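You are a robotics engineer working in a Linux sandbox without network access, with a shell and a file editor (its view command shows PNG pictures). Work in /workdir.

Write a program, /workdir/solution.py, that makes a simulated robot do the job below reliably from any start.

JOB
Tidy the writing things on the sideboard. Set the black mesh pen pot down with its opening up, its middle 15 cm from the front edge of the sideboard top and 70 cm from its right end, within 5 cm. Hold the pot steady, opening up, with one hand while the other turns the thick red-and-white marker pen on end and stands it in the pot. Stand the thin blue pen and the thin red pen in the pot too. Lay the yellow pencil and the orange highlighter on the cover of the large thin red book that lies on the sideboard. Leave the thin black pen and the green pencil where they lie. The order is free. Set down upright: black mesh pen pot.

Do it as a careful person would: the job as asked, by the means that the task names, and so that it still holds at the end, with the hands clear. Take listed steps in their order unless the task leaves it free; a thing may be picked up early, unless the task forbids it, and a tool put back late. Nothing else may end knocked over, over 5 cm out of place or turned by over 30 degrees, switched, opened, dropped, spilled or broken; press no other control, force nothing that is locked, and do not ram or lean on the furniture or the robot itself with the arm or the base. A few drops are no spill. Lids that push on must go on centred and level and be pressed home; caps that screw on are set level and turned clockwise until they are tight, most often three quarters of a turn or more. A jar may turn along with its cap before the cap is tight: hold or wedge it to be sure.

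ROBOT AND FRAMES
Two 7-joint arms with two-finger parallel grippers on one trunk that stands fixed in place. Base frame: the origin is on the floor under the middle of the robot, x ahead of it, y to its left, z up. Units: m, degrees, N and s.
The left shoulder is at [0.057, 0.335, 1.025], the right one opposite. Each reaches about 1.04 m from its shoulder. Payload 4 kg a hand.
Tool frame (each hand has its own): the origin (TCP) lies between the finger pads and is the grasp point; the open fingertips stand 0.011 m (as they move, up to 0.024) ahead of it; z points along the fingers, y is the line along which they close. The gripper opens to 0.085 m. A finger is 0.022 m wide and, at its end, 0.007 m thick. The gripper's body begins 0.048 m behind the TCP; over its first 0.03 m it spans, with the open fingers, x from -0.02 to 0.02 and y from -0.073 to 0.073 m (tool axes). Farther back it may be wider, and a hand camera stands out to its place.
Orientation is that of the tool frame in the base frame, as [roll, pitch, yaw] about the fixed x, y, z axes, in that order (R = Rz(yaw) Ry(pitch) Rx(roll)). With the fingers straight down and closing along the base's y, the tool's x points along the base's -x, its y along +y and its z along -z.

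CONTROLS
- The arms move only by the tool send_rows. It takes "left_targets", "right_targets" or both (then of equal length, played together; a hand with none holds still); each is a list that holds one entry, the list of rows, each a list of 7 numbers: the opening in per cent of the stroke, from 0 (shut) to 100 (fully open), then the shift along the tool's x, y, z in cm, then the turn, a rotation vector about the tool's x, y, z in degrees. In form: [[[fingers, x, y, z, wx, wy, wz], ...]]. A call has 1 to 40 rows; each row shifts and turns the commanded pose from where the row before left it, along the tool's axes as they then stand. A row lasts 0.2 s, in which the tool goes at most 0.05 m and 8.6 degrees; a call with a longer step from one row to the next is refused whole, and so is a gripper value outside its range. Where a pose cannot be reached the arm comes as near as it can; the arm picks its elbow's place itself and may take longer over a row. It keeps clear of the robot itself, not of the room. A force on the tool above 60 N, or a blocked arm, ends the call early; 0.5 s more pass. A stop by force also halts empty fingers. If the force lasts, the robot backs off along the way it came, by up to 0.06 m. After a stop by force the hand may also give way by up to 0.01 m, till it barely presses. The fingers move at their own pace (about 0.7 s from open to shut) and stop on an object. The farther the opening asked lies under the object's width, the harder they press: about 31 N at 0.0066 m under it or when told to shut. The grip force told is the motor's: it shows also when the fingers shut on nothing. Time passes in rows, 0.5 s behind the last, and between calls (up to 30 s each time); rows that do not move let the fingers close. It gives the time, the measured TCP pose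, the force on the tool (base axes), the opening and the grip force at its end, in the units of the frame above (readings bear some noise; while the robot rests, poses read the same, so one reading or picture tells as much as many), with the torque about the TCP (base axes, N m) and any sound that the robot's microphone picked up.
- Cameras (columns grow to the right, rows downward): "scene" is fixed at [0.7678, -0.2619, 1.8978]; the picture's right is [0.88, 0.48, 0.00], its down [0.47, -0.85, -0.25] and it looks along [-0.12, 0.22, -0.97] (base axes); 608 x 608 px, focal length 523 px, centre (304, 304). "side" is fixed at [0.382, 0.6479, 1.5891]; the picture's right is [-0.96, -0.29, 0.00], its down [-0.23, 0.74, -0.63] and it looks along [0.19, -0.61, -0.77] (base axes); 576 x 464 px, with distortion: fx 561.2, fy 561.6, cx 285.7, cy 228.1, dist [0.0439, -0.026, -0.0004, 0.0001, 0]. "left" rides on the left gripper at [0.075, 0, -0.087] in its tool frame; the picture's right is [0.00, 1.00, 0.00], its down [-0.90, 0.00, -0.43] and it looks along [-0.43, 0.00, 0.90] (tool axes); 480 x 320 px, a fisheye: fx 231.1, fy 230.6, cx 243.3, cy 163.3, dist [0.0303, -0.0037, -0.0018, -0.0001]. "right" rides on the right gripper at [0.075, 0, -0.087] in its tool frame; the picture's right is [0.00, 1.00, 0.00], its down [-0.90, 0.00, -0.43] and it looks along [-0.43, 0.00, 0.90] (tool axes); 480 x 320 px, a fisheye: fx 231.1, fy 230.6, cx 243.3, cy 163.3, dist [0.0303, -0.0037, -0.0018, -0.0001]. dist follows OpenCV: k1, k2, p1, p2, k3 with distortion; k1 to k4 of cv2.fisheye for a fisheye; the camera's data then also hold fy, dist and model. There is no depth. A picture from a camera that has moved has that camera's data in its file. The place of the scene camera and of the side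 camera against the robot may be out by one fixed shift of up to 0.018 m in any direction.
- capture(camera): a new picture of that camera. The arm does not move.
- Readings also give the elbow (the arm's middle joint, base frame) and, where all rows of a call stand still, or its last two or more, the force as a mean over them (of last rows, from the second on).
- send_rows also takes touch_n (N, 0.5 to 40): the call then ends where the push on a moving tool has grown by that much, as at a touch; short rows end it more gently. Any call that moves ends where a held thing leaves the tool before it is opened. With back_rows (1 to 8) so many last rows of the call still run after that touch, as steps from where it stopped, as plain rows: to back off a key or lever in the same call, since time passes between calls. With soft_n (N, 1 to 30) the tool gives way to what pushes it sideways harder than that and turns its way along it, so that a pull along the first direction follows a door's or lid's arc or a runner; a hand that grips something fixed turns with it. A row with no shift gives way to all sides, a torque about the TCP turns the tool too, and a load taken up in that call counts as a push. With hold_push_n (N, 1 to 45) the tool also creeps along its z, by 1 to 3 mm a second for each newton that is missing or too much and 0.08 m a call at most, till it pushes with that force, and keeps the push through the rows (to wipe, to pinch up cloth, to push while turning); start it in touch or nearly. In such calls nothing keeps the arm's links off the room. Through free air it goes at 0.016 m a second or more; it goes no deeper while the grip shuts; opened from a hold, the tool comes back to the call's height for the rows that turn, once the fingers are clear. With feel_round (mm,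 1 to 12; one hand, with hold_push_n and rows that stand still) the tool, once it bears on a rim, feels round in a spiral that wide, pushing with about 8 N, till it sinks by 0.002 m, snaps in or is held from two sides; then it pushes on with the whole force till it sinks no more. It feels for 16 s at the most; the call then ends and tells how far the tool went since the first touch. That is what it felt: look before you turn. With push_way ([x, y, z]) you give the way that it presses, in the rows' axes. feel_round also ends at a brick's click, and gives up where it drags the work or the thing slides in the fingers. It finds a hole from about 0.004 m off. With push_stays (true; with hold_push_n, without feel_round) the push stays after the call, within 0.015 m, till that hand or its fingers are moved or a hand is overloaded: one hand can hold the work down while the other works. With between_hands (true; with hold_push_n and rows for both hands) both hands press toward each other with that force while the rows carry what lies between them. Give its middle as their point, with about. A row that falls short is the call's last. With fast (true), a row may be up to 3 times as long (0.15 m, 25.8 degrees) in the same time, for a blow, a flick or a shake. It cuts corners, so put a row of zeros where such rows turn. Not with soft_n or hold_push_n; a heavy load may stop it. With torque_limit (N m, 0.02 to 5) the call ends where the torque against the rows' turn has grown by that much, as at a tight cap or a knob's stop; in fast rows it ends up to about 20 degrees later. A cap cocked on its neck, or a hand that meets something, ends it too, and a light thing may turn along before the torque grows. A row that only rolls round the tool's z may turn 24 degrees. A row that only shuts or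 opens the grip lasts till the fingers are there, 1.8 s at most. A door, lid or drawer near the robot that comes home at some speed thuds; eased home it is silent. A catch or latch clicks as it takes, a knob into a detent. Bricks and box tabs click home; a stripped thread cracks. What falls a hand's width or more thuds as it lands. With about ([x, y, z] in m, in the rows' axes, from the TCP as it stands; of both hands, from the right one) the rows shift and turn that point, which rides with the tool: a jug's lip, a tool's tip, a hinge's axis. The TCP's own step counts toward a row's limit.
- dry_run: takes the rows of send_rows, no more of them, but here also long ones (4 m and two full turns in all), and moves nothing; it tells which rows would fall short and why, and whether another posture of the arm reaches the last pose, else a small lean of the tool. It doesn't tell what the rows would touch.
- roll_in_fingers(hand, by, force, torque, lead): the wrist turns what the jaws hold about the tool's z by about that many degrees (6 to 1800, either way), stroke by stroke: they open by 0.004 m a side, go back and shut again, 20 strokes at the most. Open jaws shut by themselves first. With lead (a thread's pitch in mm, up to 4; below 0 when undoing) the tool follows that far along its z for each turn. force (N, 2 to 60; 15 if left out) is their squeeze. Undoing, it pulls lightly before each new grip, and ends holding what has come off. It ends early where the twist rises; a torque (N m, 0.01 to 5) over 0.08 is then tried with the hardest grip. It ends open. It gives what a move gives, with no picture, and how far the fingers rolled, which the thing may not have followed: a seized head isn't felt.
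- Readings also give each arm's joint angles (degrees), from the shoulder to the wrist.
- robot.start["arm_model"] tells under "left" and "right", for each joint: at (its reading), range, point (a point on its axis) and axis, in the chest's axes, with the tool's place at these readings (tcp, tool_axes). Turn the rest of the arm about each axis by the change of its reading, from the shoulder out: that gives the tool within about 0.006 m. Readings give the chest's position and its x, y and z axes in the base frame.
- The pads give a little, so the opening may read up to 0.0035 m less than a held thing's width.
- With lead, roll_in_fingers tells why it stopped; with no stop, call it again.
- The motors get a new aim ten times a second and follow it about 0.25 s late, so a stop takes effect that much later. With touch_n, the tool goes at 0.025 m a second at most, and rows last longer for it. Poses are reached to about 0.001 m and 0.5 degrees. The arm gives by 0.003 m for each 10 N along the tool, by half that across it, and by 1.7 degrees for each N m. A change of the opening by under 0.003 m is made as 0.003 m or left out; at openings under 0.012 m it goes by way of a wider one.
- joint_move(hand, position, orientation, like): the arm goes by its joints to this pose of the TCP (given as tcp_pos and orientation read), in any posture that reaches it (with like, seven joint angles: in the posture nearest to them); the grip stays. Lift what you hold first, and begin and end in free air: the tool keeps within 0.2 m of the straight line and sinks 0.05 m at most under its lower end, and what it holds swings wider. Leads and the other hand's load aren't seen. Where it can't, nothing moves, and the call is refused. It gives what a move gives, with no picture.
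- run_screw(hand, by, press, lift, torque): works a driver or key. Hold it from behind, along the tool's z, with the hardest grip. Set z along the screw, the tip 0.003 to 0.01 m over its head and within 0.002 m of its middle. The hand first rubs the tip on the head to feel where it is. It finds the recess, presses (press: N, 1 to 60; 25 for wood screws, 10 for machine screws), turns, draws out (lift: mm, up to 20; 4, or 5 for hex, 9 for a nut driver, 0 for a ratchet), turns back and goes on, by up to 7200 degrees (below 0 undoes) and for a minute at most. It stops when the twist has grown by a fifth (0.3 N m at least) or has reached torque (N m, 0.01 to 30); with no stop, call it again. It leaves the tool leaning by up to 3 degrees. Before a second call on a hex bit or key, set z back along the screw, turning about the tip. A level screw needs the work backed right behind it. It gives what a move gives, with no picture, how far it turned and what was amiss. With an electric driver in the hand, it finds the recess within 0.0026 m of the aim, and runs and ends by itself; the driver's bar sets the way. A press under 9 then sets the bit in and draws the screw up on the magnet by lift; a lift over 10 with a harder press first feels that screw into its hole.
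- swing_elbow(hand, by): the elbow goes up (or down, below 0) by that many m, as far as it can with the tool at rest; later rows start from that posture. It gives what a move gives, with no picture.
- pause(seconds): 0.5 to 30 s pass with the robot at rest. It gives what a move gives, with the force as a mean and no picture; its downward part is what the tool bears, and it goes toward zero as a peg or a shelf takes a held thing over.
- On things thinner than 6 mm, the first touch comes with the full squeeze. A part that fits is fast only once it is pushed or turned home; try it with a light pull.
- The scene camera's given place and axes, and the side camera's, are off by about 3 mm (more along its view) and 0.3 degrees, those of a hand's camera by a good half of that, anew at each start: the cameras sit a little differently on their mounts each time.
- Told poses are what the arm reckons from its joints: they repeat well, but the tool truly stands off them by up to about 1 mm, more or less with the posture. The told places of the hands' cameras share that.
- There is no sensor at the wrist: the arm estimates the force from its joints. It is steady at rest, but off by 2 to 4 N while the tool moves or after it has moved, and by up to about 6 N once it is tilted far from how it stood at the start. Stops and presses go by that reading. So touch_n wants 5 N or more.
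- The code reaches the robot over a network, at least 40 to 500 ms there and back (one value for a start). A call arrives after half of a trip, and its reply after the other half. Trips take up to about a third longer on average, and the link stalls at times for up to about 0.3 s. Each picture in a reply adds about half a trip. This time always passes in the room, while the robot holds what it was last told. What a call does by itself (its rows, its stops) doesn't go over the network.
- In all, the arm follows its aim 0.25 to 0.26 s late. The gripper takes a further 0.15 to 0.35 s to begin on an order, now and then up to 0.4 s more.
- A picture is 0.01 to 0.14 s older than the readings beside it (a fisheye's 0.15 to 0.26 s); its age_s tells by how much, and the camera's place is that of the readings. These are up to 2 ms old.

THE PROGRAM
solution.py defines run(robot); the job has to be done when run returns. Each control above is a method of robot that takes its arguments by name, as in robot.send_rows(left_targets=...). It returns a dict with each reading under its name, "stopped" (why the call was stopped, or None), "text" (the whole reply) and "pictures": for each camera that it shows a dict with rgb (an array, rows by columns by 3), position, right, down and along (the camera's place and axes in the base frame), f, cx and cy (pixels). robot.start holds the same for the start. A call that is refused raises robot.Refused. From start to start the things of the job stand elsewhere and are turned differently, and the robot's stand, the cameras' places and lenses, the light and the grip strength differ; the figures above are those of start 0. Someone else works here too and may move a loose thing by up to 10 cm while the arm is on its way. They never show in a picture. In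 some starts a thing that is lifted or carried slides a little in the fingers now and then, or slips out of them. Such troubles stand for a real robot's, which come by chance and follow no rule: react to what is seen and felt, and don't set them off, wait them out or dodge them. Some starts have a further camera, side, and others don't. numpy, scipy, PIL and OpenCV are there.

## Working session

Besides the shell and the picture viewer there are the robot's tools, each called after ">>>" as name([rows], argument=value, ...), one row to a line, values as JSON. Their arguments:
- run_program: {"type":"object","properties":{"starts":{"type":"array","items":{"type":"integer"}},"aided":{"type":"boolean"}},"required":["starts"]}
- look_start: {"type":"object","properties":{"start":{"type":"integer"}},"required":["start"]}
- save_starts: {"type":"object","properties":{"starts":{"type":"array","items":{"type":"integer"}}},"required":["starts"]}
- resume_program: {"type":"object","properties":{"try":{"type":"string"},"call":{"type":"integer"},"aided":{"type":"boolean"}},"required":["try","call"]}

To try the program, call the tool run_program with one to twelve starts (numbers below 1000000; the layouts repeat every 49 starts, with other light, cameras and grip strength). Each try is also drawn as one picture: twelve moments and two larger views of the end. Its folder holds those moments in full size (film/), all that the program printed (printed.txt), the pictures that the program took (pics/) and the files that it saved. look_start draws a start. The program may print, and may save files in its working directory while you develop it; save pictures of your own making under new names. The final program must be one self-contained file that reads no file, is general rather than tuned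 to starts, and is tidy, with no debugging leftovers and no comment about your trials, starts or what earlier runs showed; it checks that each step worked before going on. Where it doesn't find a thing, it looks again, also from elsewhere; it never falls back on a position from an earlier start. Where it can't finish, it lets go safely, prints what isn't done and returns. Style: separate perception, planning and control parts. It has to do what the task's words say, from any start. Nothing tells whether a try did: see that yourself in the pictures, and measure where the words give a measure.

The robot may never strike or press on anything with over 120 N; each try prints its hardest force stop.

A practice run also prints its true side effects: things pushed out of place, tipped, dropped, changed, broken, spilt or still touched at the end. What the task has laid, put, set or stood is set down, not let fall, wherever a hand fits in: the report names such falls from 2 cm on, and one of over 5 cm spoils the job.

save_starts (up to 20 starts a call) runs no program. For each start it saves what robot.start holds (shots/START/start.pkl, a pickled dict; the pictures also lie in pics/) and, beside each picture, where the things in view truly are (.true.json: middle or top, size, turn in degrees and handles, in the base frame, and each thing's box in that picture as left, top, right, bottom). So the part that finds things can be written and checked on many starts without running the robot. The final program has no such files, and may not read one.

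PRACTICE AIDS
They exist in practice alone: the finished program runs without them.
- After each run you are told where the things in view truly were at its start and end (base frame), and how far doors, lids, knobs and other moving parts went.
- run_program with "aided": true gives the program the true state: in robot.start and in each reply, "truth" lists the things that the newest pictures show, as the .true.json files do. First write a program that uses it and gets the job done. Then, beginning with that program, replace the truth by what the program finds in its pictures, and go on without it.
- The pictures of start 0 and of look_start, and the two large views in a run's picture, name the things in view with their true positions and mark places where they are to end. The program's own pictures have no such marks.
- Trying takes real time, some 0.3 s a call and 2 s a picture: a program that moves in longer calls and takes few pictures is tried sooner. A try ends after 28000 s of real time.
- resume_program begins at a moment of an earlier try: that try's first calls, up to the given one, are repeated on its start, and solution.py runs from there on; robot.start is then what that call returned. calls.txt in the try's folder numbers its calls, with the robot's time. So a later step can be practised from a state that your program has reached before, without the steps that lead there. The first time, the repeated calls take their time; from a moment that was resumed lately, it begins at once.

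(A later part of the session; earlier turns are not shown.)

```bash
cd /workdir && cat src/30_planning.py
```

```text
# ======================================================================================
# Planning
# ======================================================================================

LONGEST_STRETCH = 0.728
FAR_RESERVE, NEAR_RESERVE = 7, 2
HOVER = 0.085
CARRY_HEIGHT = 0.04
TRAVEL_HEIGHT = TOP_HEIGHT + 0.19
TRAVEL_MARGIN = 0.012
POT_CARRY_HEIGHTS = (0.014, 0.028)
POT_GRIP_HEIGHT = 0.071
POT_GRIP_SHORT = 0.004
POT_YAWS = {"left": (-60, -75, -45, -90), "right": (60, 75, 45, 90)}
POT_OFFSETS = np.array([(0, 0, 0), (0.018, 0, 0), (0, 0.018, 0), (0, -0.018, 0), (-0.018, 0, 0)])
HOME = {hand: Pose(np.array([0.34, side * 0.35, 1.10]), FINGERS_DOWN) for hand, side in zip(HANDS, (1, -1))}
HOME_POSTURE = (0.0, 0.0, 0.0, 90.0, 0.0, 90.0, 0.0)


@dataclass(frozen=True)
class Grasp:
    """A way to take a lying thing, and how that thing then sits in the tool frame."""
    cost: float
    pose: Pose
    opening: float
    held: Rod

    @property
    def hover(self):
        return self.pose.backed(HOVER)

    @property
    def lifted(self):
        return self.pose.backed(CARRY_HEIGHT / -self.pose.axes[2, 2])


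@dataclass(frozen=True)
class Insertion:
    """A way to stand a held pen in the pot: where to look from, to enter, to let go and to withdraw to."""
    view: Pose
    entry: Pose
    seated: Pose
    clear: Pose
    opening: float


@dataclass(frozen=True)
class PotMove:
    """Where to grip the pot, the path along which to carry it, and the pose at which it stands again."""
    grip: Pose
    carrying: list
    end: Pose


@dataclass(frozen=True)
class Plan:
    """The path to the first stop, what is to be done there, and the whole path with its last posture.

    An empty hand also has the opening with which it comes to the stop.
    """
    approach: list
    action: object
    path: list
    joints: np.ndarray
    opening: float = None


def pot_under(grip):
    """The middle of the foot of a pot that is gripped at this pose."""
    return np.append(grip.position[:2] + POT_GRIP_SHORT * heading(bearing(grip.axes[:, 2]))[:2], TOP_HEIGHT)


def pot_spheres(pose, foot, contents):
    """A held pot with what stands in it, as spheres in the tool frame."""
    ring = foot + (POT_RADIUS - 0.004) * heading(np.arange(0, 360, 20.0))
    spheres = np.vstack([np.column_stack([ring + z * UP, np.full(len(ring), 0.004)]) for z in (0.004, 0.094)] +
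                        [rod.spheres() for rod in contents])
    return np.column_stack([pose.to_tool(spheres[:, :3]), spheres[:, 3]])


class Planner:
    """Finds paths for one hand past the things on the sideboard and the other arm."""

    def __init__(self, arm, world, other_arm, reserve=FAR_RESERVE):
        self.arm, self.world, self.other_arm, self.reserve = arm, world, other_arm, reserve

    def among(self, world):
        return Planner(self.arm, world, self.other_arm, self.reserve)

    def room(self, spheres, resting=None):
        """The least room around the spheres of each row, to the world and to the other arm."""
        gaps = np.linalg.norm(spheres[..., None, :3] - self.other_arm[:, :3], axis=-1)
        to_arm = (gaps - spheres[..., None, 3] - self.other_arm[:, 3]).min((-1, -2)) - 0.008
        return np.minimum(self.world.clearance(spheres, resting), to_arm)

    def hand_room(self, poses, opening, load=None, landing=False):
        """The room around the hand and its load at each pose; landing lets pads and load come down."""
        spheres = hand_spheres(opening)
        resting = list(range(PAD_SPHERES))
        if load is not None:
            resting += range(len(spheres), len(spheres) + len(load))
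            spheres = np.vstack([spheres, load])
        return self.room(placed(spheres, poses), resting if landing else None)

    def trace(self, joints, path):
        """The last posture of a path that the arm can follow with its links clear, else None."""
        if max(self.arm.stretch(pose) for pose in path) > LONGEST_STRETCH + 0.003:
            return None
        postures = self.arm.follow(joints, path, self.reserve)
        if postures is None:
            return None
        room = self.room(np.array([self.arm.link_spheres(q) for q in [joints, *postures[::-2]]]))
        return postures[-1] if room[1:].min() >= min(0.005, room[0] - 0.002) else None

    def raised(self, pose, height):
        """The pose brought up to a height, and drawn in on the way if the arm is stretched far."""
        rise = max(height - pose.position[2], 0)
        inward = unit((self.arm.shoulder - pose.position) * (1, 1, 0))
        return pose.shifted(rise * (UP + (0.45 * inward if self.arm.stretch(pose) > 0.66 else 0)))

    def route(self, joints, start, goal, opening, load=None):
        """A free path and its last posture, or None. An empty hand travels high, and a load low."""
        near = level_distance(start.position, goal.position) < 0.05
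        heights = (0.0, TRAVEL_HEIGHT) if near or load is not None else (TRAVEL_HEIGHT, 0.0)
        ends = self.hand_room([start, goal], opening, load)
        margin = min(TRAVEL_MARGIN, ends[0] - 0.002, max(ends[1] - 0.002, 0))
        middle = (start.position + goal.position) / 2
        inward = unit((self.arm.shoulder - middle) * (1, 1, 0))
        aside = unit(np.cross(UP, goal.position - start.position))
        detours = (0 * UP, 0.08 * inward, 0.06 * aside, -0.06 * aside, 0.05 * UP + 0.05 * inward, 0.15 * inward)
        yaw_change = abs(wrapped(goal.yaw_and_lean()[0] - start.yaw_and_lean()[0]))
        for long_way in (False, True) if yaw_change > 60 else (False,):
            for height, detour in itertools.product(heights, detours):
                first, last = self.raised(start, height), self.raised(goal, height)
                via = (first.position + last.position) / 2 + detour
                path = leg(start, first, 0.02) + leg(first, last, 0.035 if load is None else 0.025, via, long_way) + \
                    leg(last, goal, 0.02)
                if load is not None and not self.keeps_over_top(path, load):
                    continue
                if self.hand_room(path, opening, load).min() >= margin:
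                    end = self.trace(joints, path)
                    if end is not None:
                        return path, end
        return None

    def keeps_over_top(self, path, load):
        """Whether the load is carried where it would land on the sideboard, should it slip."""
        margins = self.world.margin(placed(load, path)[..., :3].mean(1))
        return margins.min() >= min(0.05, margins[0] - 0.003, margins[-1] - 0.003)

    def grasps_in_reach(self, rod, by_the_end, current):
        """Ways to take a lying thing by its middle, or near the end that will be on top in the pot."""
        kind = rod.kind
        if by_the_end:
            holds = ((0.0, kind.length / 2 - (0.018 if kind.radius > 0.008 else 0.026)),)
            tilts = [(abs(tilt + 18) / 25, tilt) for tilt in (-35, -26, -18, -10, 0)]
        else:
            holds = [(abs(shift) * 22, shift) for shift in (0, -0.015, 0.015, -0.03, 0.03)]
            tilts = [((tilt / 42) ** 2, tilt) for tilt in (-45, -36, -27, -18, -9, 0, 9, 18, 27, 36, 45)]
        rolls = (0, 5, -5, 10, -10, 15, -15, 20, -20) if kind.radius > 0.008 else (0, 4, -4, 8, -8)
        for flip, skew, (tilt_cost, tilt), roll in itertools.product((0, 180), (0, 15, -15, 30, -30), tilts, rolls):
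            yaw = bearing(rod.axis) + flip + skew
            along = heading(yaw)
            axes = turn(along, roll) @ tool_axes(yaw, tilt)
            turning = angle_between(current.axes, axes)
            for (hold_cost, hold), (gap_cost, gap) in itertools.product(holds, ((0, 0.008), (0.5, 0.005))):
                opening = 2 * (kind.radius + gap) + 0.025 * np.tan(np.radians(abs(skew)))
                bite = kind.radius - (opening / 2 + PAD_THICKNESS) * np.sin(np.radians(abs(roll)))
                point = rod.centre + hold * rod.axis * (-1 if flip else 1)
                ahead = (fingertip_drop(axes, opening) - kind.radius) / -axes[2, 2]
                pose = Pose(point - ahead * axes[:, 2], axes)
                stretch = self.arm.stretch(pose)
                if bite < 0.0012 or stretch > LONGEST_STRETCH:
                    continue
                cost = tilt_cost + hold_cost + gap_cost + abs(skew) / 8 + 3 * (1 - bite / kind.radius) + \
                    max(stretch - 0.69, 0) * 25 + turning / 250 + 0.3 * (turning > 4)
                held = Rod(rod.name, point - hold * along, along * (-1 if flip else 1)).to_tool(pose)
                yield Grasp(cost, pose, opening, held)

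    def grasps(self, rod, by_the_end, current):
        """The grasps that leave the other things alone, best first."""
        around = self.among(self.world.without(rod.name))
        free = []
        for grasp in sorted(self.grasps_in_reach(rod, by_the_end, current), key=lambda g: g.cost):
            swung = grasp.held.to_base(grasp.pose)
            if level_distance(swung.axis, rod.axis) > 0.1 and around.world.clearance(swung.spheres(), slice(None)) < 0:
                continue
            poses = [grasp.pose.backed(back) for back in (0, 0.012, 0.03, 0.055, HOVER)]
            room = around.hand_room(poses, grasp.opening, landing=True).min()
            if room >= 0:
                free.append(replace(grasp, cost=grasp.cost + 150 * max(0.006 - room, 0)))
            if len(free) >= 250:
                break
        return sorted(free, key=lambda g: g.cost)

    def pick(self, joints, start, opening, grasps, onward):
        """Plans to take a thing by one of the grasps and go on with it by onward(planner, joints, grasp)."""
        tried = []
        for grasp in grasps:
            if any(angle_between(grasp.pose.axes, axes) < 7 for axes in tried):
                continue
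            if len(tried) >= 16:
                return
            tried.append(grasp.pose.axes)
            found = self.route(joints, start, grasp.hover, max(opening, grasp.opening))
            if found is None:
                continue
            taking = leg(grasp.hover, grasp.pose) + leg(grasp.pose, grasp.lifted)
            lifted = self.trace(found[1], taking)
            if lifted is None:
                continue
            rest = next(onward(self.among(self.world.without(grasp.held.name)), lifted, grasp), None)
            if rest is not None:
                yield Plan(found[0], grasp, found[0] + taking + rest.path, rest.joints, grasp.opening)

    def spots_on_book(self, name, spare=0.0):
        """Places on the cover, and the cost of laying a thing with given ends there; spare widens the border."""
        book = self.world.book
        across = np.cross(UP, book.axis)
        centres = [book.centre + a * book.axis + b * across
                   for a in np.arange(-0.08, 0.081, 0.02) for b in np.arange(-0.06, 0.061, 0.015)]

        def cost(ends):
            margin, rolling_room = book.margin(ends).min(-1), book.margin(ends.mean(-2))
            tightness = 60 * np.maximum(0.035 - margin, 0) + 25 * np.maximum(0.065 - rolling_room, 0)
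            return np.where(margin > 0.012 + spare, tightness, np.inf)

        return np.array(centres) + KINDS[name].radius * UP, cost

    def spots_on_top(self, name, spare=0.0):
        """The same for the bare top: places in easy reach, clear of the pot's goal."""
        world = self.world
        centres = plane_grid((world.front + 0.08, world.right + 0.1), (world.front + 0.24, world.left - 0.3),
                             TOP_HEIGHT + KINDS[name].radius, 0.03).reshape(-1, 3)
        preferred = world.pot_goal + (-0.03, 0.2 if name in THIN_PENS else -0.17, 0)

        def cost(ends):
            points = np.stack([ends[..., 0, :], ends.mean(-2), ends[..., 1, :]], -2)
            free = (world.margin(points).min(-1) > 0.02 + spare) & \
                (np.linalg.norm((points - world.pot_goal)[..., :2], axis=-1).min(-1) > 0.12)
            if world.book is not None:
                free &= world.book.margin(points).max(-1) < -0.04
            return np.where(free, 10 * np.linalg.norm(ends.mean(-2) - preferred, axis=-1), np.inf)

        return centres, cost

    def lay(self, joints, start, held, opening, spots):
        """Plans to lay a held thing level on one of the spots."""
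        centres, spot_cost = spots
        now = held.to_base(start)
        below = -UP if abs(now.axis[2]) < 0.7 else start.axes[:, 2]
        below = unit(below - (below @ now.axis) * now.axis)
        level = turn(unit(np.cross(below, -UP)), np.degrees(np.arccos(np.clip(-below[2], -1, 1)))) @ start.axes
        options = []
        for yaw in range(-180, 180, 15):
            axes = turn(UP, yaw) @ level
            half = held.kind.length / 2 * (axes @ held.axis)
            costs = spot_cost(np.stack([centres - half, centres + half], 1))
            for centre, cost in zip(centres[np.isfinite(costs)], costs[np.isfinite(costs)]):
                pose = Pose(centre - axes @ held.centre, axes)
                stretch = self.arm.stretch(pose.backed(0.02))
                if stretch < LONGEST_STRETCH - 0.002:
                    cost += abs(yaw) / 120 + max(stretch - 0.68, 0) * 25 + 3 * level_distance(now.centre, centre)
                    options.append((cost, yaw, pose))
        load, routes = held.spheres(), {}
        for _, yaw, pose in sorted(options, key=lambda option: option[0])[:600]:
            if routes.get(yaw, 0) >= 2 or self.hand_room([pose, pose.backed(0.04)], opening, load, True).min() < 0.008:
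                continue
            if sum(routes.values()) >= 14:
                return
            routes[yaw] = routes.get(yaw, 0) + 1
            above = pose.shifted(0.019 * UP)
            found = self.route(joints, start, above, 2 * held.kind.radius, load)
            if found is not None:
                rest = leg(above, pose) + leg(pose, pose.backed(HOVER))
                end = self.trace(found[1], rest)
                if end is not None:
                    yield Plan(found[0], pose, found[0] + rest, end)

    def insertions(self, held, current):
        """Ways to stand a held pen in the pot past what is in it, best first."""
        world, kind = self.world, held.kind
        down = held.axis * -np.sign(held.axis @ (0, 0, -0.3) + held.axis[0])
        tip = held.centre + kind.length / 2 * down
        grip_tilt = np.degrees(np.arctan2(down[2], -down[0]))
        opening = 2 * kind.radius + 0.014
        floor = world.pot + POT_FLOOR * UP + np.vstack(
            [[0, 0, 0]] + [r * heading(np.arange(0, 360, 360 / n)) for r, n in ((0.009, 8), (0.017, 16), (0.023, 20))])
        natural = bearing(world.pot - self.arm.shoulder) * 1.5
        options = []
        for yaw, lean, sway in itertools.product(range(-120, 121, 12), (0, 6, 12), (0, -8, 8)):
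            axes = turn(heading(float(yaw)), sway) @ tool_axes(yaw, 90 - grip_tilt - lean)
            rising = -axes @ down
            shaft = floor[:, None] + np.linspace(0, 0.17, 18)[:, None] * rising
            inside = shaft[..., 2] < TOP_HEIGHT + POT_HEIGHT + 0.005
            room = np.where(inside, POT_INNER_RADIUS - np.linalg.norm((shaft - world.pot)[..., :2], axis=-1), 1).min(1)
            for other in world.standing.values():
                room = np.minimum(room, other.distance(shaft).min(1))
            room -= kind.radius
            for i in np.argsort(-room)[:4]:
                seated = Pose(floor[i] - axes @ tip, axes)
                if room[i] > 0 and self.arm.stretch(seated) < 0.71:
                    cost = 300 * max(0.011 - room[i], 0) + abs(yaw - natural) / 70 + abs(sway) / 30 + \
                        abs(lean - 12) / 25 + angle_between(current.axes, axes) / 150
                    options.append((cost, seated, rising))
        free = []
        for cost, seated, rising in sorted(options, key=lambda option: option[0])[:250]:
            entry = seated.shifted((POT_HEIGHT + 0.018) / rising[2] * rising)
            away = -unit(seated.axes[:, 2] * (1, 1, 0) + 0.1 * seated.axes[:, 0] * (1, 1, 0))
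            view = Pose(entry.position + 0.06 * away, entry.axes @ turn(LEFTWARD, -30))
            way = Insertion(view, entry, seated, seated.shifted(0.04 * away + 0.075 * UP), opening)
            poses = [seated] + leg(seated, entry) + leg(seated, way.clear, 0.02)
            room = self.hand_room(poses, opening).min()
            if room >= 0:
                free.append((cost + 200 * max(0.008 - room, 0), way))
        return [way for _, way in sorted(free, key=lambda option: option[0])]

    def stand(self, joints, start, held, look_first):
        """Plans to stand a held pen in the pot; they stop first in front of it, or else right over it."""
        tried = []
        for way in self.insertions(held, start):
            if any(angle_between(way.seated.axes, axes) < 13 for axes in tried):
                continue
            if len(tried) >= 8:
                return
            tried.append(way.seated.axes)
            stop = way.view if look_first else way.entry
            found = self.route(joints, start, stop, 2 * held.kind.radius, held.spheres())
            if found is not None:
                rest = leg(stop, way.entry) + leg(way.entry, way.seated) + leg(way.seated, way.clear)
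                end = self.trace(found[1], rest)
                if end is not None:
                    yield Plan(found[0], way, found[0] + rest, end)

    @staticmethod
    def pot_grip(foot, yaw):
        return Pose(foot + POT_GRIP_HEIGHT * UP - POT_GRIP_SHORT * heading(float(yaw)), tool_axes(yaw, 70))

    @staticmethod
    def before_pot(grip):
        return grip.backed(0.095).shifted(0.015 * UP)

    def can_close_in(self, grip):
        """Whether the open hand gets round the pot at this pose without meeting anything else."""
        poses = leg(self.before_pot(grip), grip.backed(0.05), 0.015) + leg(grip.backed(0.05), grip, 0.015)
        return self.among(replace(self.world, pot=None)).hand_room(poses, STROKE).min() >= 0

    def take_pot(self, joints, start, opening, goal, hold_yaws):
        """Plans to take the pot round its wall and bring it to the goal, ending at one of the yaws."""
        foot = self.world.pot
        facing = bearing(start.axes[:, 2])
        at_pot = level_distance(start.position, foot) < 0.16
        for hold_yaw in hold_yaws:
            preferred = facing if at_pot else hold_yaw
            for yaw in sorted(range(-120, 121, 15), key=lambda y: abs(y - preferred))[:9]:
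                grip = self.pot_grip(foot, yaw)
                if self.arm.stretch(grip) > 0.70 or not self.can_close_in(grip):
                    continue
                before = self.before_pot(grip)
                found = self.route(joints, start, before, max(opening, STROKE))
                closing_in = leg(before, grip)
                gripped = None if found is None else self.trace(found[1], closing_in)
                rest = None if gripped is None else self.carry_pot(gripped, grip, goal, hold_yaw)
                if rest is not None:
                    move = PotMove(grip, rest.approach, rest.action)
                    yield Plan(found[0], move, found[0] + closing_in + rest.path, rest.joints, STROKE)
                    break

    def carry_pot(self, joints, grip, goal, yaw):
        """The plan to carry the held pot low to the goal, or None."""
        load = pot_spheres(grip, self.world.pot, self.world.standing.values())
        around, end = self.among(self.world.without_pot()), self.pot_grip(goal, yaw)
        if around.hand_room([end], STROKE, load, True)[0] < 0.002 or \
                not self.among(self.world.with_pot_at(goal)).can_close_in(end):
            return None
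        for height in POT_CARRY_HEIGHTS:
            first, last = grip.shifted(height * UP), end.shifted(height * UP)
            path = leg(grip, first, 0.005) + leg(first, last, 0.015)
            if around.hand_room(path, STROKE, load, True).min() >= 0.002 and \
                    around.hand_room(leg(first, last, 0.015), STROKE, load).min() >= 0:
                lowering = leg(last, end)
                final = self.trace(joints, path + lowering)
                if final is not None:
                    return Plan(path, end, path + lowering, final)
        return None
```

```bash
cd /workdir && sed -n 1,345p src/40_control.py
```

```text
# ======================================================================================
# Control
# ======================================================================================

MOST_ROWS = 40
MOST_STEPS = 30
MOST_LOOKS = 5
GUARD_FORCE = 9
TOUCH_FORCE = 5
TRAVEL_OPENING = 0.04
POT_GRIP_OPENING = 2 * POT_RADIUS - 0.0088
POT_TOLERANCE = 0.025
EASY_GRASP = 4.2


class Setback(Exception):
    """A step did not go as planned."""


def rows_along(start, path, opening):
    """A path of poses as the rows that send_rows takes."""
    fingers = float(np.clip(100 * opening / STROKE, 0, 100))
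    rows = []
    for before, after in zip([start, *path], path):
        spin = np.degrees(Rotation.from_matrix(before.axes.T @ after.axes).as_rotvec())
        rows.append([fingers, *map(float, 100 * before.to_tool(after.position)), *map(float, spin)])
    return rows


class Body:
    """The two arms: their readings, and checked moves along paths."""

    def __init__(self, robot):
        self.robot, self.readings = robot, robot.start
        self.arms = {hand: Arm(robot.start["arm_model"][hand], robot.start["chest position"], robot.start["chest axes"])
                     for hand in HANDS}
        self.asked = {hand: STROKE for hand in HANDS}

    def pose(self, hand):
        axes = Rotation.from_euler("xyz", self.readings[f"{hand}_orientation"], degrees=True).as_matrix()
        return Pose(np.array(self.readings[f"{hand}_tcp_pos"]), axes)

    def joints(self, hand):
        return np.array(self.readings[f"{hand}_joint angles"])

    def width(self, hand):
        return self.readings[f"{hand}_width"]

    def spheres(self, hand):
        return np.vstack([self.arms[hand].link_spheres(self.joints(hand)),
                          placed(hand_spheres(self.width(hand)), [self.pose(hand)])[0]])

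    def is_gripping(self, hand, radius):
        """Whether the fingers press on something as wide as a thing of this radius."""
        return -0.0055 < self.width(hand) - 2 * radius < 0.007 and self.width(hand) > self.asked[hand] + 0.002

    def is_at(self, hand, pose, distance=0.005, angle=3):
        now = self.pose(hand)
        return np.linalg.norm(now.position - pose.position) < distance and angle_between(now.axes, pose.axes) < angle

    def can_follow(self, hand, path):
        """Whether a dry run of the path reaches all of its poses."""
        stride = -(-len(path) // MOST_ROWS)
        rows = rows_along(self.pose(hand), path[::-stride][::-1], self.asked[hand])
        try:
            return "fall short" not in self.robot.dry_run(**{f"{hand}_targets": [rows]})["text"]
        except self.robot.Refused:
            return False

    def send(self, hand, path, force=None):
        """Send the hand along a short path, and tell why it stopped, if it did."""
        options = {} if force is None else {"touch_n": force}
        rows = rows_along(self.pose(hand), path, self.asked[hand])
        try:
            self.readings = self.robot.send_rows(**{f"{hand}_targets": [rows]}, **options)
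        except self.robot.Refused as refusal:
            raise Setback(f"a move of the {hand} hand was refused: {refusal}") from refusal
        return self.readings["stopped"]

    def move(self, hand, path, opening=None, guard=None):
        """Follow a path to its end; with a guard, slowly and giving up at that push."""
        if opening is not None:
            self.asked[hand] = opening
        for first in range(0, len(path), MOST_ROWS):
            part = path[first:first + MOST_ROWS]
            stopped = self.send(hand, part, guard)
            if stopped or not self.is_at(hand, part[-1]):
                raise Setback(stopped or f"the {hand} hand fell short")

    def go(self, hand, pose, step=0.02, guard=None):
        self.move(hand, leg(self.pose(hand), pose, step), guard=guard)

    def feel(self, hand, pose, direction, beyond):
        """Creep to a pose and on in that direction until a touch; gives how far short of the pose that was.

        The force is only an estimate, so an early touch has to be felt twice.
        """
        for _ in range(2):
            self.send(hand, leg(self.pose(hand), pose.shifted(beyond * direction), 0.003)[:MOST_ROWS], TOUCH_FORCE)
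            short = float((pose.position - self.pose(hand).position) @ direction)
            if short < 0.005:
                break
        return short

    def grip(self, hand, opening):
        self.asked[hand] = opening
        self.send(hand, [self.pose(hand)])

    def swing(self, hand, pose, posture):
        """Go by the joints to a pose, in the posture nearest to the one given; tells whether that was possible."""
        orientation = Rotation.from_matrix(pose.axes).as_euler("xyz", degrees=True)
        try:
            self.readings = self.robot.joint_move(hand=hand, position=pose.position.tolist(),
                                                  orientation=orientation.tolist(), like=list(map(float, posture)))
        except self.robot.Refused:
            return False
        return self.is_at(hand, pose)


class Eyes:
    """Takes pictures and keeps the model of the sideboard up to date."""

    def __init__(self, robot, body):
        self.robot, self.body = robot, body
        self.world = World(*WITHIN_REACH)
        self.scene_shift = np.zeros(3)
        self.scene = None
        self.wood = {}

    def view(self, camera, held=None):
        """A new view from a camera, past the arms and what that camera's hand holds."""
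        picture = self.robot.capture(camera=camera)["pictures"][camera]
        view = View(picture, self.scene_shift if camera == "scene" else np.zeros(3))
        view = view.hiding(np.vstack([self.body.spheres(hand) for hand in HANDS]))
        if held is not None:
            view = view.hiding(held.to_base(self.body.pose(camera)).spheres(45))
        view.balance(self.world.bare_wood(), self.wood.get(camera))
        self.wood[camera] = view.wood
        return view

    def update(self, view, names):
        """Update the book, the pot and the things named; gives the names of those that the view shows."""
        world = self.world
        if world.book is None or not view.fisheye or view.is_close(world.book.centre):
            world.book = find_book(view, world)
        shown = {"pot"} if update_pot(world, view) else set()
        past_tall_things = view.hiding(world.tall_spheres())
        for name in names:
            if update_lying(world, past_tall_things, name):
                world.standing.pop(name, None)
                shown.add(name)
        return shown

    def look_over(self):
        """Update everything from the scene camera."""
        self.scene = self.view("scene")
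        self.update(self.scene, KINDS)

    def look_closely(self, hand, held=None):
        """Update what is near a hand; gives the view and the names of the things that it shows."""
        view = self.view(hand, held)
        return view, self.update(view, [name for name, rod in self.world.lying.items() if view.is_close(rod.centre)])

    def look_into_pot(self, views, expected=(), sought=()):
        """Update what stands in the pot, and add the pens expected or sought there that the views show."""
        standing = self.world.standing
        for name in FOR_THE_POT:
            if name == "red pen" and "marker" in standing:
                # The marker's cap would pass for the red pen.
                views = [view.hiding(standing["marker"].spheres(30) * (1, 1, 1, 1.3)) for view in views]
            likely = name in standing or name in expected
            if likely or name in sought:
                rod, quality = find_standing(views, self.world.pot, name)
                if quality >= (STANDING_STAYS if likely else STANDING_FOUND):
                    standing[name] = rod

    def measure_top(self, views):
        """Find the top's edges, and then what is on it, from a view of each hand."""
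        world = self.world
        for edge, outward in (("front", -AHEAD), ("back", AHEAD)):
            insides = [np.array([view.position[0] + 0.05, view.position[1] / 2, TOP_HEIGHT]) for view in views.values()]
            points = [find_edge(view, inside, outward, 0.3, 0.4) for view, inside in zip(views.values(), insides)]
            if any(point is None for point in points) or abs(points[0][0] - points[1][0]) > 0.015:
                return False
            setattr(world, edge, float(points[0][0] + points[1][0]) / 2)
        world.right, world.left = views["right"].position[1] - 0.5, views["left"].position[1] + 0.5
        world.plant = np.vstack([find_plant(view, world) for view in views.values()])
        world.book = find_book(views["right"], world) or find_book(views["left"], world)
        for edge, outward in (("right", -LEFTWARD), ("left", LEFTWARD)):
            inside = np.array([(world.front + world.back) / 2, views[edge].position[1], TOP_HEIGHT])
            view = views[edge].hiding(world.covering_spheres())
            point = find_edge(view, inside, outward, 0.45 * (world.back - world.front), 0.55)
            if point is None:
                return False
            setattr(world, edge, float(point[1]))
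        for view in views.values():
            self.update(view, KINDS)
        return True

    def align_scene_camera(self):
        """Shift the scene camera until it agrees with the hands' cameras."""
        view, pairs = self.view("scene"), []
        for name, rod in self.world.lying.items():
            seen, quality = find_lying(view, self.world, name, rod.centre)
            if quality >= ROD_FOUND and seen.offset_from(rod) < 0.04:
                pairs.append((seen.centre, rod.centre))
        if len(pairs) >= 2:
            self.scene_shift = camera_shift(view.position, *zip(*pairs))


class Skills:
    """What the hands can do with the things. Each skill looks before it acts and checks its outcome."""

    def __init__(self, robot):
        self.body = Body(robot)
        self.eyes = Eyes(robot, self.body)
        self.world = self.eyes.world
        self.held = {}
        self.pot_hand = None
        self.resting = {hand: np.array(HOME_POSTURE) for hand in HANDS}

    def planner(self, hand):
        """Plans made at home keep farther off the joints' limits, which leaves room to amend them on the way."""
        reserve = FAR_RESERVE if self.body.is_at(hand, HOME[hand]) else NEAR_RESERVE
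        return Planner(self.body.arms[hand], self.world, self.body.spheres(OTHER[hand]), reserve)

    def state(self, hand):
        return self.body.joints(hand), self.body.pose(hand)

    def choose(self, hand, plans):
        """The first of the plans that the robot confirms, or None."""
        return next((plan for plan in itertools.islice(plans, 5) if self.body.can_follow(hand, plan.path)), None)

    def close_in(self, hand, plans, look, plan=None, reach=0.025):
        """Go to a plan's first stop, look and plan anew, until the stop stays where it is."""
        looked = False
        for _ in range(MOST_LOOKS):
            plan = plan or self.choose(hand, plans())
            if plan is None:
                raise Setback(f"the {hand} hand has no way to go on")
            there = looked and self.body.is_at(hand, plan.approach[-1], reach, 20)
            self.body.move(hand, plan.approach, plan.opening)
            if there:
                return plan
            look()
            plan, looked = None, True
        raise Setback(f"the {hand} hand's aim does not settle")

    def travel(self, hand, goal):
        """Bring an empty hand to a pose; tells whether there was a way."""
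        opening = self.body.width(hand)
        found = self.planner(hand).route(*self.state(hand), goal, opening)
        if found is not None:
            self.body.move(hand, found[0])
        return found is not None

    def go_home(self, hand):
        body = self.body
        if not body.is_at(hand, HOME[hand]) and not self.travel(hand, HOME[hand]):
            body.go(hand, self.planner(hand).raised(body.pose(hand), HOME[hand].position[2]), guard=GUARD_FORCE)
            self.travel(hand, HOME[hand])
        if np.abs(body.joints(hand) - self.resting[hand]).max() > 20 or not body.is_at(hand, HOME[hand]):
            self.settle(hand)
        if body.asked[hand] != TRAVEL_OPENING:
            body.grip(hand, TRAVEL_OPENING)

    def settle(self, hand):
        """Bring the arm from free air into its resting posture, in stages if it has to turn over on the way."""
        body, arm = self.body, self.body.arms[hand]
        if not body.swing(hand, HOME[hand], HOME_POSTURE):
            postures = np.linspace(body.joints(hand), HOME_POSTURE, 16)
            if self.planner(hand).room(np.array([arm.spheres(q, STROKE) for q in postures])).min() > 0.03:
                for posture in postures[3::3]:
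                    body.swing(hand, arm.forward(posture)[0], posture)
            if not body.swing(hand, HOME[hand], HOME_POSTURE):
                self.travel(hand, HOME[hand])
                return
        self.resting[hand] = body.joints(hand)

    def survey(self):
        """Measure the sideboard with the hands' cameras, from other places if the first views do not do."""
        for hand in HANDS:
            self.settle(hand)
        for ahead in (0.55, 0.62, 0.58, 0.51):
            views = {}
            for hand in HANDS:
                lookout = Pose(np.array([ahead, HOME[hand].position[1], 1.12]), tool_axes(0, 20))
                self.body.move(hand, leg(self.body.pose(hand), lookout), TRAVEL_OPENING)
                views[hand] = self.eyes.view(hand)
                self.body.go(hand, HOME[hand], 0.03)
            if self.eyes.measure_top(views):
                return self.eyes.align_scene_camera()
        raise Setback("the edges of the sideboard are not found")

    def inspect(self, y, sought=()):
        """Look from close by at the stretch of the top around y, and into the pot if it stands there."""
        world = self.world
        hand = "left" if y > 0 else "right"
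        if self.travel(hand, Pose(np.array([world.front + 0.12, y, 1.0]), tool_axes(0, 25))):
            view = self.eyes.view(hand)
            self.eyes.update(view, KINDS)
            if world.pot is not None and view.is_close(world.pot + POT_HEIGHT * UP):
                self.eyes.look_into_pot([view], sought=[name for name in sought if name not in world.lying])
        self.go_home(hand)

    def pick_plans(self, hand, name, by_the_end, onward, limit=np.inf, planner=None):
        """Plans to take a lying thing with a grasp that costs no more than the limit."""
        planner = planner or self.planner(hand)
        if name not in planner.world.lying:
            return iter(())
        grasps = planner.grasps(planner.world.lying[name], by_the_end, self.body.pose(hand))
        return planner.pick(*self.state(hand), self.body.width(hand), [g for g in grasps if g.cost <= limit], onward)

    def pick(self, hand, name, plans, plan=None):
        """Come down over a lying thing, make sure that it is still there, and take it."""
        body, world = self.body, self.world

        def look():
            if name not in self.eyes.look_closely(hand)[1]:
                world.lying.pop(name, None)
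                raise Setback(f"the {name} is not where it was")

        for _ in range(MOST_LOOKS):
            grasp, plan = self.close_in(hand, plans, look, plan).action, None
            aim = world.lying[name]
            try:
                body.go(hand, grasp.pose.backed(0.035), guard=GUARD_FORCE)
                self.eyes.look_closely(hand)
                if name in world.lying and world.lying[name].offset_from(aim) < 0.007:
                    return self.grasp(hand, grasp)
            except Setback:
                if hand not in self.held:
                    body.grip(hand, grasp.opening)
                    body.go(hand, grasp.hover)
                raise
            body.go(hand, grasp.hover)
        raise Setback(f"the {name} does not keep still")

    def grasp(self, hand, grasp):
        """Feel for the surface beside the thing, shut the fingers just over it and lift."""
        body, name = self.body, grasp.held.name
        body.go(hand, grasp.pose.backed(0.012), guard=GUARD_FORCE)
        short = body.feel(hand, grasp.pose, grasp.pose.axes[:, 2], 0.007)
        if short > 0.006:
            raise Setback(f"the fingers met something over the {name}")
```

```bash
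cd /workdir && sed -n 345,680p src/40_control.py
```

```text
            raise Setback(f"the fingers met something over the {name}")
        body.go(hand, body.pose(hand).shifted(0.0005 * UP) if short > -0.005 else grasp.pose)
        body.grip(hand, 0.0)
        if not body.is_gripping(hand, grasp.held.kind.radius):
            raise Setback(f"the fingers missed the {name}")
        self.held[hand] = grasp.held
        del self.world.lying[name]
        body.go(hand, grasp.lifted, 0.01)

    def look_with_load(self, hand):
        """Look around, and at how the held thing sits in the fingers."""
        held = self.held[hand]
        if not self.body.is_gripping(hand, held.kind.radius):
            raise Setback(f"the {held.name} has left the fingers")
        view, shown = self.eyes.look_closely(hand, held)
        seen, quality = find_held(view, self.body.pose(hand), held)
        if quality >= HELD_FOUND:
            self.held[hand] = seen
        return view, shown

    def lay(self, hand, spots):
        """Lay the held thing on one of the spots, which are worked out by spots(planner, name)."""
        body, name = self.body, self.held[hand].name
        opening = 2 * KINDS[name].radius + 0.014

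        def plans():
            planner = self.planner(hand)
            return planner.lay(*self.state(hand), self.held[hand], opening, spots(planner, name))

        pose = self.close_in(hand, plans, partial(self.look_with_load, hand)).action
        if body.feel(hand, pose, -UP, 0.012) > 0.014:
            body.go(hand, pose.shifted(0.025 * UP))
            raise Setback(f"something is in the way of the {name}")
        self.let_go(hand, opening)

    def let_go(self, hand, opening):
        """Release a thing that lies on its support, withdraw and see where it has come to rest."""
        self.body.grip(hand, opening)
        rod = self.held.pop(hand).to_base(self.body.pose(hand))
        self.world.lying[rod.name] = rod
        self.body.go(hand, self.body.pose(hand).backed(HOVER), 0.012)
        if rod.name not in self.eyes.look_closely(hand)[1]:
            self.world.lying.pop(rod.name, None)

    def stand(self, hand):
        """Turn the held pen on end and stand it in the pot."""
        body, world, name = self.body, self.world, self.held[hand].name

        def plans(look_first):
            return self.planner(hand).stand(*self.state(hand), self.held[hand], look_first)

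        def look_at_pot():
            view, shown = self.look_with_load(hand)
            if "pot" not in shown and self.pot_hand is None:
                self.eyes.scene = self.eyes.view("scene")
                if not update_pot(world, self.eyes.scene):
                    raise Setback("the pot is not where it was")
            self.eyes.look_into_pot([view, self.eyes.scene])

        for _ in range(3):
            self.close_in(hand, partial(plans, True), look_at_pot, reach=0.06)
            way = self.close_in(hand, partial(plans, False), partial(self.look_with_load, hand)).action
            if self.insert(hand, way):
                break
        else:
            raise Setback(f"the {name} does not go into the pot")
        body.grip(hand, way.opening)
        world.standing[name] = self.held.pop(hand).to_base(body.pose(hand))
        body.move(hand, leg(body.pose(hand), way.clear, 0.012) + leg(way.clear, way.view))
        view, _ = self.eyes.look_closely(hand)
        del world.standing[name]
        self.eyes.look_into_pot([view], expected=[name])
        if name not in world.standing:
            raise Setback(f"the {name} is not seen in the pot")

    def insert(self, hand, way):
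        """Lower the held pen to the pot's floor; if it is not there in the end, draw it out again."""
        body, held = self.body, self.held[hand]
        down = unit(way.seated.position - way.entry.position)
        blocked = body.send(hand, leg(body.pose(hand), way.seated.shifted(-0.026 * down), 0.01), GUARD_FORCE)
        seated = not blocked and body.feel(hand, way.seated, down, 0.02) < 0.022
        if seated:
            self.look_with_load(hand)
            tip = min(self.held[hand].to_base(body.pose(hand)).points(2), key=lambda end: end[2])
            seated = level_distance(tip, self.world.pot) < POT_RADIUS
        if self.pot_hand is not None and not body.is_gripping(self.pot_hand, POT_RADIUS):
            body.go(hand, way.entry, 0.012)
            raise Setback("the pot has left the fingers")
        if not seated:
            body.go(hand, way.entry, 0.012)
            if not body.is_gripping(hand, held.kind.radius):
                raise Setback(f"the {held.name} has left the fingers")
        return seated

    def pot_plans(self, hand, place, yaws):
        return self.planner(hand).take_pot(*self.state(hand), self.body.width(hand), place, yaws)

    def hold_pot(self, hand, plan):
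        """Take the pot, set it down where the plan ends, and keep hold of it there."""
        body, world = self.body, self.world
        end = plan.action.end
        plans = partial(self.pot_plans, hand, pot_under(end), (bearing(end.axes[:, 2]), *POT_YAWS[hand]))

        def look():
            view, shown = self.eyes.look_closely(hand)
            if "pot" not in shown:
                raise Setback("the pot is not where it was")
            self.eyes.look_into_pot([view, self.eyes.scene])

        move = self.close_in(hand, plans, look, plan).action
        body.go(hand, move.grip.backed(0.05), 0.01, GUARD_FORCE)
        if "pot" not in self.eyes.look_closely(hand)[1] or level_distance(world.pot, pot_under(move.grip)) > 0.008:
            body.go(hand, Planner.before_pot(move.grip), 0.01)
            raise Setback("the pot is not where it was")
        self.grip_pot(hand, move.grip)
        if not body.is_at(hand, move.end, 0.012):
            try:
                body.move(hand, move.carrying)
            finally:
                self.lower_pot(hand)
        if "pot" not in self.eyes.look_closely(hand)[1] or not body.is_gripping(hand, POT_RADIUS):
            raise Setback("the pot does not stand upright in the fingers")
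        slid_down = body.pose(hand).position[2] - move.end.position[2]
        if slid_down > 0.008:
            body.grip(hand, STROKE)
            self.grip_pot(hand, body.pose(hand).shifted(-slid_down * UP))

    def grip_pot(self, hand, grip):
        self.pot_hand = hand
        self.body.go(hand, grip, 0.01, GUARD_FORCE)
        self.body.grip(hand, POT_GRIP_OPENING)
        if not self.body.is_gripping(hand, POT_RADIUS):
            raise Setback("the fingers missed the pot")

    def lower_pot(self, hand):
        """Set the carried pot down, by touch, right under the hand."""
        pose = self.body.pose(hand)
        height = pose.position[2] - TOP_HEIGHT - POT_GRIP_HEIGHT
        if self.body.is_gripping(hand, POT_RADIUS):
            self.body.feel(hand, pose.shifted(-height * UP), -UP, 0.01)
        self.world.move_pot(pot_under(pose))

    def release_pot(self):
        hand, self.pot_hand = self.pot_hand, None
        self.body.grip(hand, STROKE)
        self.body.go(hand, Planner.before_pot(self.body.pose(hand)), 0.01)
        self.eyes.look_closely(hand)

    def put_down(self, hand):
        """Free a hand of its pen, laying that on the top if it is still in the fingers."""
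        held = self.held[hand]
        if self.body.is_gripping(hand, held.kind.radius):
            try:
                return self.lay(hand, Planner.spots_on_top)
            except Setback:
                if hand not in self.held:
                    return
        if self.body.is_gripping(hand, held.kind.radius):
            pose = self.body.pose(hand)
            self.body.send(hand, leg(pose, pose.shifted((TOP_HEIGHT - pose.position[2]) * UP), 0.01), GUARD_FORCE)
            return self.let_go(hand, 2 * held.kind.radius + 0.014)
        del self.held[hand]

    def rest(self):
        """Let go of everything safely and bring both hands home."""
        for hand in list(self.held):
            self.put_down(hand)
        if self.pot_hand is not None:
            self.go_home(OTHER[self.pot_hand])
            self.release_pot()
        for hand in HANDS:
            self.go_home(hand)


class Job:
    """Chooses the next step from how things stand, until nothing is left to do."""

    def __init__(self, robot):
        self.skills = Skills(robot)
        self.world = self.skills.world
        self.shifted = []

    def missing(self):
        """The things of the job whose place is not known."""
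        world = self.world
        names = [name for name in FOR_THE_BOOK + FOR_THE_POT if name not in world.lying and name not in world.standing]
        return names + [name for name, thing in (("pot", world.pot), ("book", world.book)) if thing is None]

    def is_pot_placed(self):
        return self.world.pot is not None and level_distance(self.world.pot, self.world.pot_goal) < POT_TOLERANCE

    def left_to_do(self):
        undone = [f"lay the {name} on the book" for name in FOR_THE_BOOK if not self.world.is_on_book(name)]
        undone += [f"stand the {name} in the pot" for name in FOR_THE_POT if name not in self.world.standing]
        return undone + ["set the pot in its place"] * (not self.is_pot_placed())

    def steps(self):
        """The steps that are open, most wanted first. Each tells whether it found a way and was carried out."""
        world = self.world
        ways = {}
        if world.book is not None:
            ways.update({name: self.lay_on_book for name in FOR_THE_BOOK if not world.is_on_book(name)})
        if world.pot is not None:
            ways.update({name: self.stand_pen for name in THIN_PENS}, marker=self.stand_marker)
        for group in ((*FOR_THE_BOOK, "marker"), THIN_PENS):
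            names = [name for name in group if name in ways and name in world.lying]
            for limit in (EASY_GRASP, np.inf):
                yield from (partial(ways[name], name, limit) for name in names)
                yield from (partial(self.shift_aside, name, limit) for name in names if name not in self.shifted)
            if world.pot is not None and not self.is_pot_placed():
                yield self.place_pot
        stuck = [name for name in ways if name in world.lying and self.shifted.count(name) < 2]
        yield from (partial(self.shift_aside, name, np.inf) for name in stuck)

    def hands_for(self, name):
        """Both hands, the nearer one first."""
        return HANDS if self.world.lying[name].centre[1] > 0 else HANDS[::-1]

    def fetch(self, hands, name, by_the_end, onward, limit):
        """Pick a thing up with the first of the hands that can bring it where it has to go."""
        for hand in hands:
            plans = partial(self.skills.pick_plans, hand, name, by_the_end, onward)
            plan = self.skills.choose(hand, plans(limit))
            if plan is not None:
                self.skills.pick(hand, name, partial(plans, limit + 1.5), plan)
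                return hand
        return None

    def carry_over(self, hands, name, spots, limit):
        """Take a lying thing and lay it on one of the spots."""
        def onward(planner, joints, grasp):
            roomy_spots = spots(planner, name, 0.014 if limit == EASY_GRASP else 0.002)
            return planner.lay(joints, grasp.lifted, grasp.held, grasp.opening, roomy_spots)

        hand = self.fetch(hands, name, False, onward, limit)
        if hand is not None:
            self.skills.lay(hand, spots)
        return hand is not None

    def lay_on_book(self, name, limit):
        return self.carry_over(HANDS[::-1], name, Planner.spots_on_book, limit)

    def shift_aside(self, name, limit):
        """Move a thing to where it is easier to take."""
        shifted = self.carry_over(self.hands_for(name), name, Planner.spots_on_top, limit)
        self.shifted += [name] * shifted
        return shifted

    @staticmethod
    def into_pot(planner, joints, grasp):
        return planner.stand(joints, grasp.lifted, grasp.held, True)

    def stand_pen(self, name, limit):
        hand = self.fetch(self.hands_for(name), name, True, self.into_pot, limit)
        if hand is not None:
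            self.skills.stand(hand)
        return hand is not None

    def stand_marker(self, name, limit):
        """One hand holds the pot, in its final place if that is free, and the other brings the marker."""
        skills, world = self.skills, self.world
        for place, holder in itertools.product((world.pot_goal, world.pot), HANDS):
            hand = OTHER[holder]
            for plan in skills.pot_plans(holder, place, POT_YAWS[holder]):
                holding = skills.body.arms[holder].spheres(plan.joints, 2 * POT_RADIUS)
                planner = Planner(skills.body.arms[hand], world.with_pot_at(place), holding)
                if next(skills.pick_plans(hand, name, True, self.into_pot, limit, planner), None) is None or \
                        not skills.body.can_follow(holder, plan.path):
                    continue
                skills.hold_pot(holder, plan)
                if self.fetch([hand], name, True, self.into_pot, np.inf) is None:
                    raise Setback(f"the {name} is out of the free hand's reach")
                skills.stand(hand)
                return True
        return False

    def place_pot(self):
        for offset, hand in itertools.product(POT_OFFSETS, HANDS):
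            yaws = POT_YAWS[hand] + POT_YAWS[OTHER[hand]]
            plan = self.skills.choose(hand, self.skills.pot_plans(hand, self.world.pot_goal + offset, yaws))
            if plan is not None:
                self.skills.hold_pot(hand, plan)
                return True
        return False

    def search(self):
        """Look for missing things from places along the whole top, and last in the pot."""
        world = self.world
        for y in np.linspace(world.right + 0.22, world.left - 0.42, 4):
            if self.missing():
                self.skills.inspect(y)
        if self.missing() and world.pot is not None:
            self.skills.inspect(world.pot[1], self.missing())

    def take_step(self):
        """Do one step, and tell whether there may be more to do."""
        skills, world = self.skills, self.world
        skills.rest()
        skills.eyes.look_over()
        self.search()
        if any(step() for step in self.steps()):
            return True
        before = self.left_to_do()
        if world.pot is not None:
            skills.inspect(world.pot[1])
        if world.book is not None:
            skills.inspect(world.book.centre[1])
        return self.left_to_do() != before

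    def work(self):
        """Go on step by step. After a setback, the next step starts afresh from what is seen."""
        self.skills.survey()
        for _ in range(MOST_STEPS):
            try:
                if not self.take_step():
                    return
            except Setback as setback:
                print(f"Setback: {setback}")
        self.skills.rest()


def run(robot):
    """Do the job, and print what is left undone."""
    job = Job(robot)
    try:
        job.work()
    except Setback as setback:
        print(f"Giving up: {setback}")
    undone = job.left_to_do()
    print("Not done: " + "; ".join(undone) if undone else "The writing things are tidied.")
```

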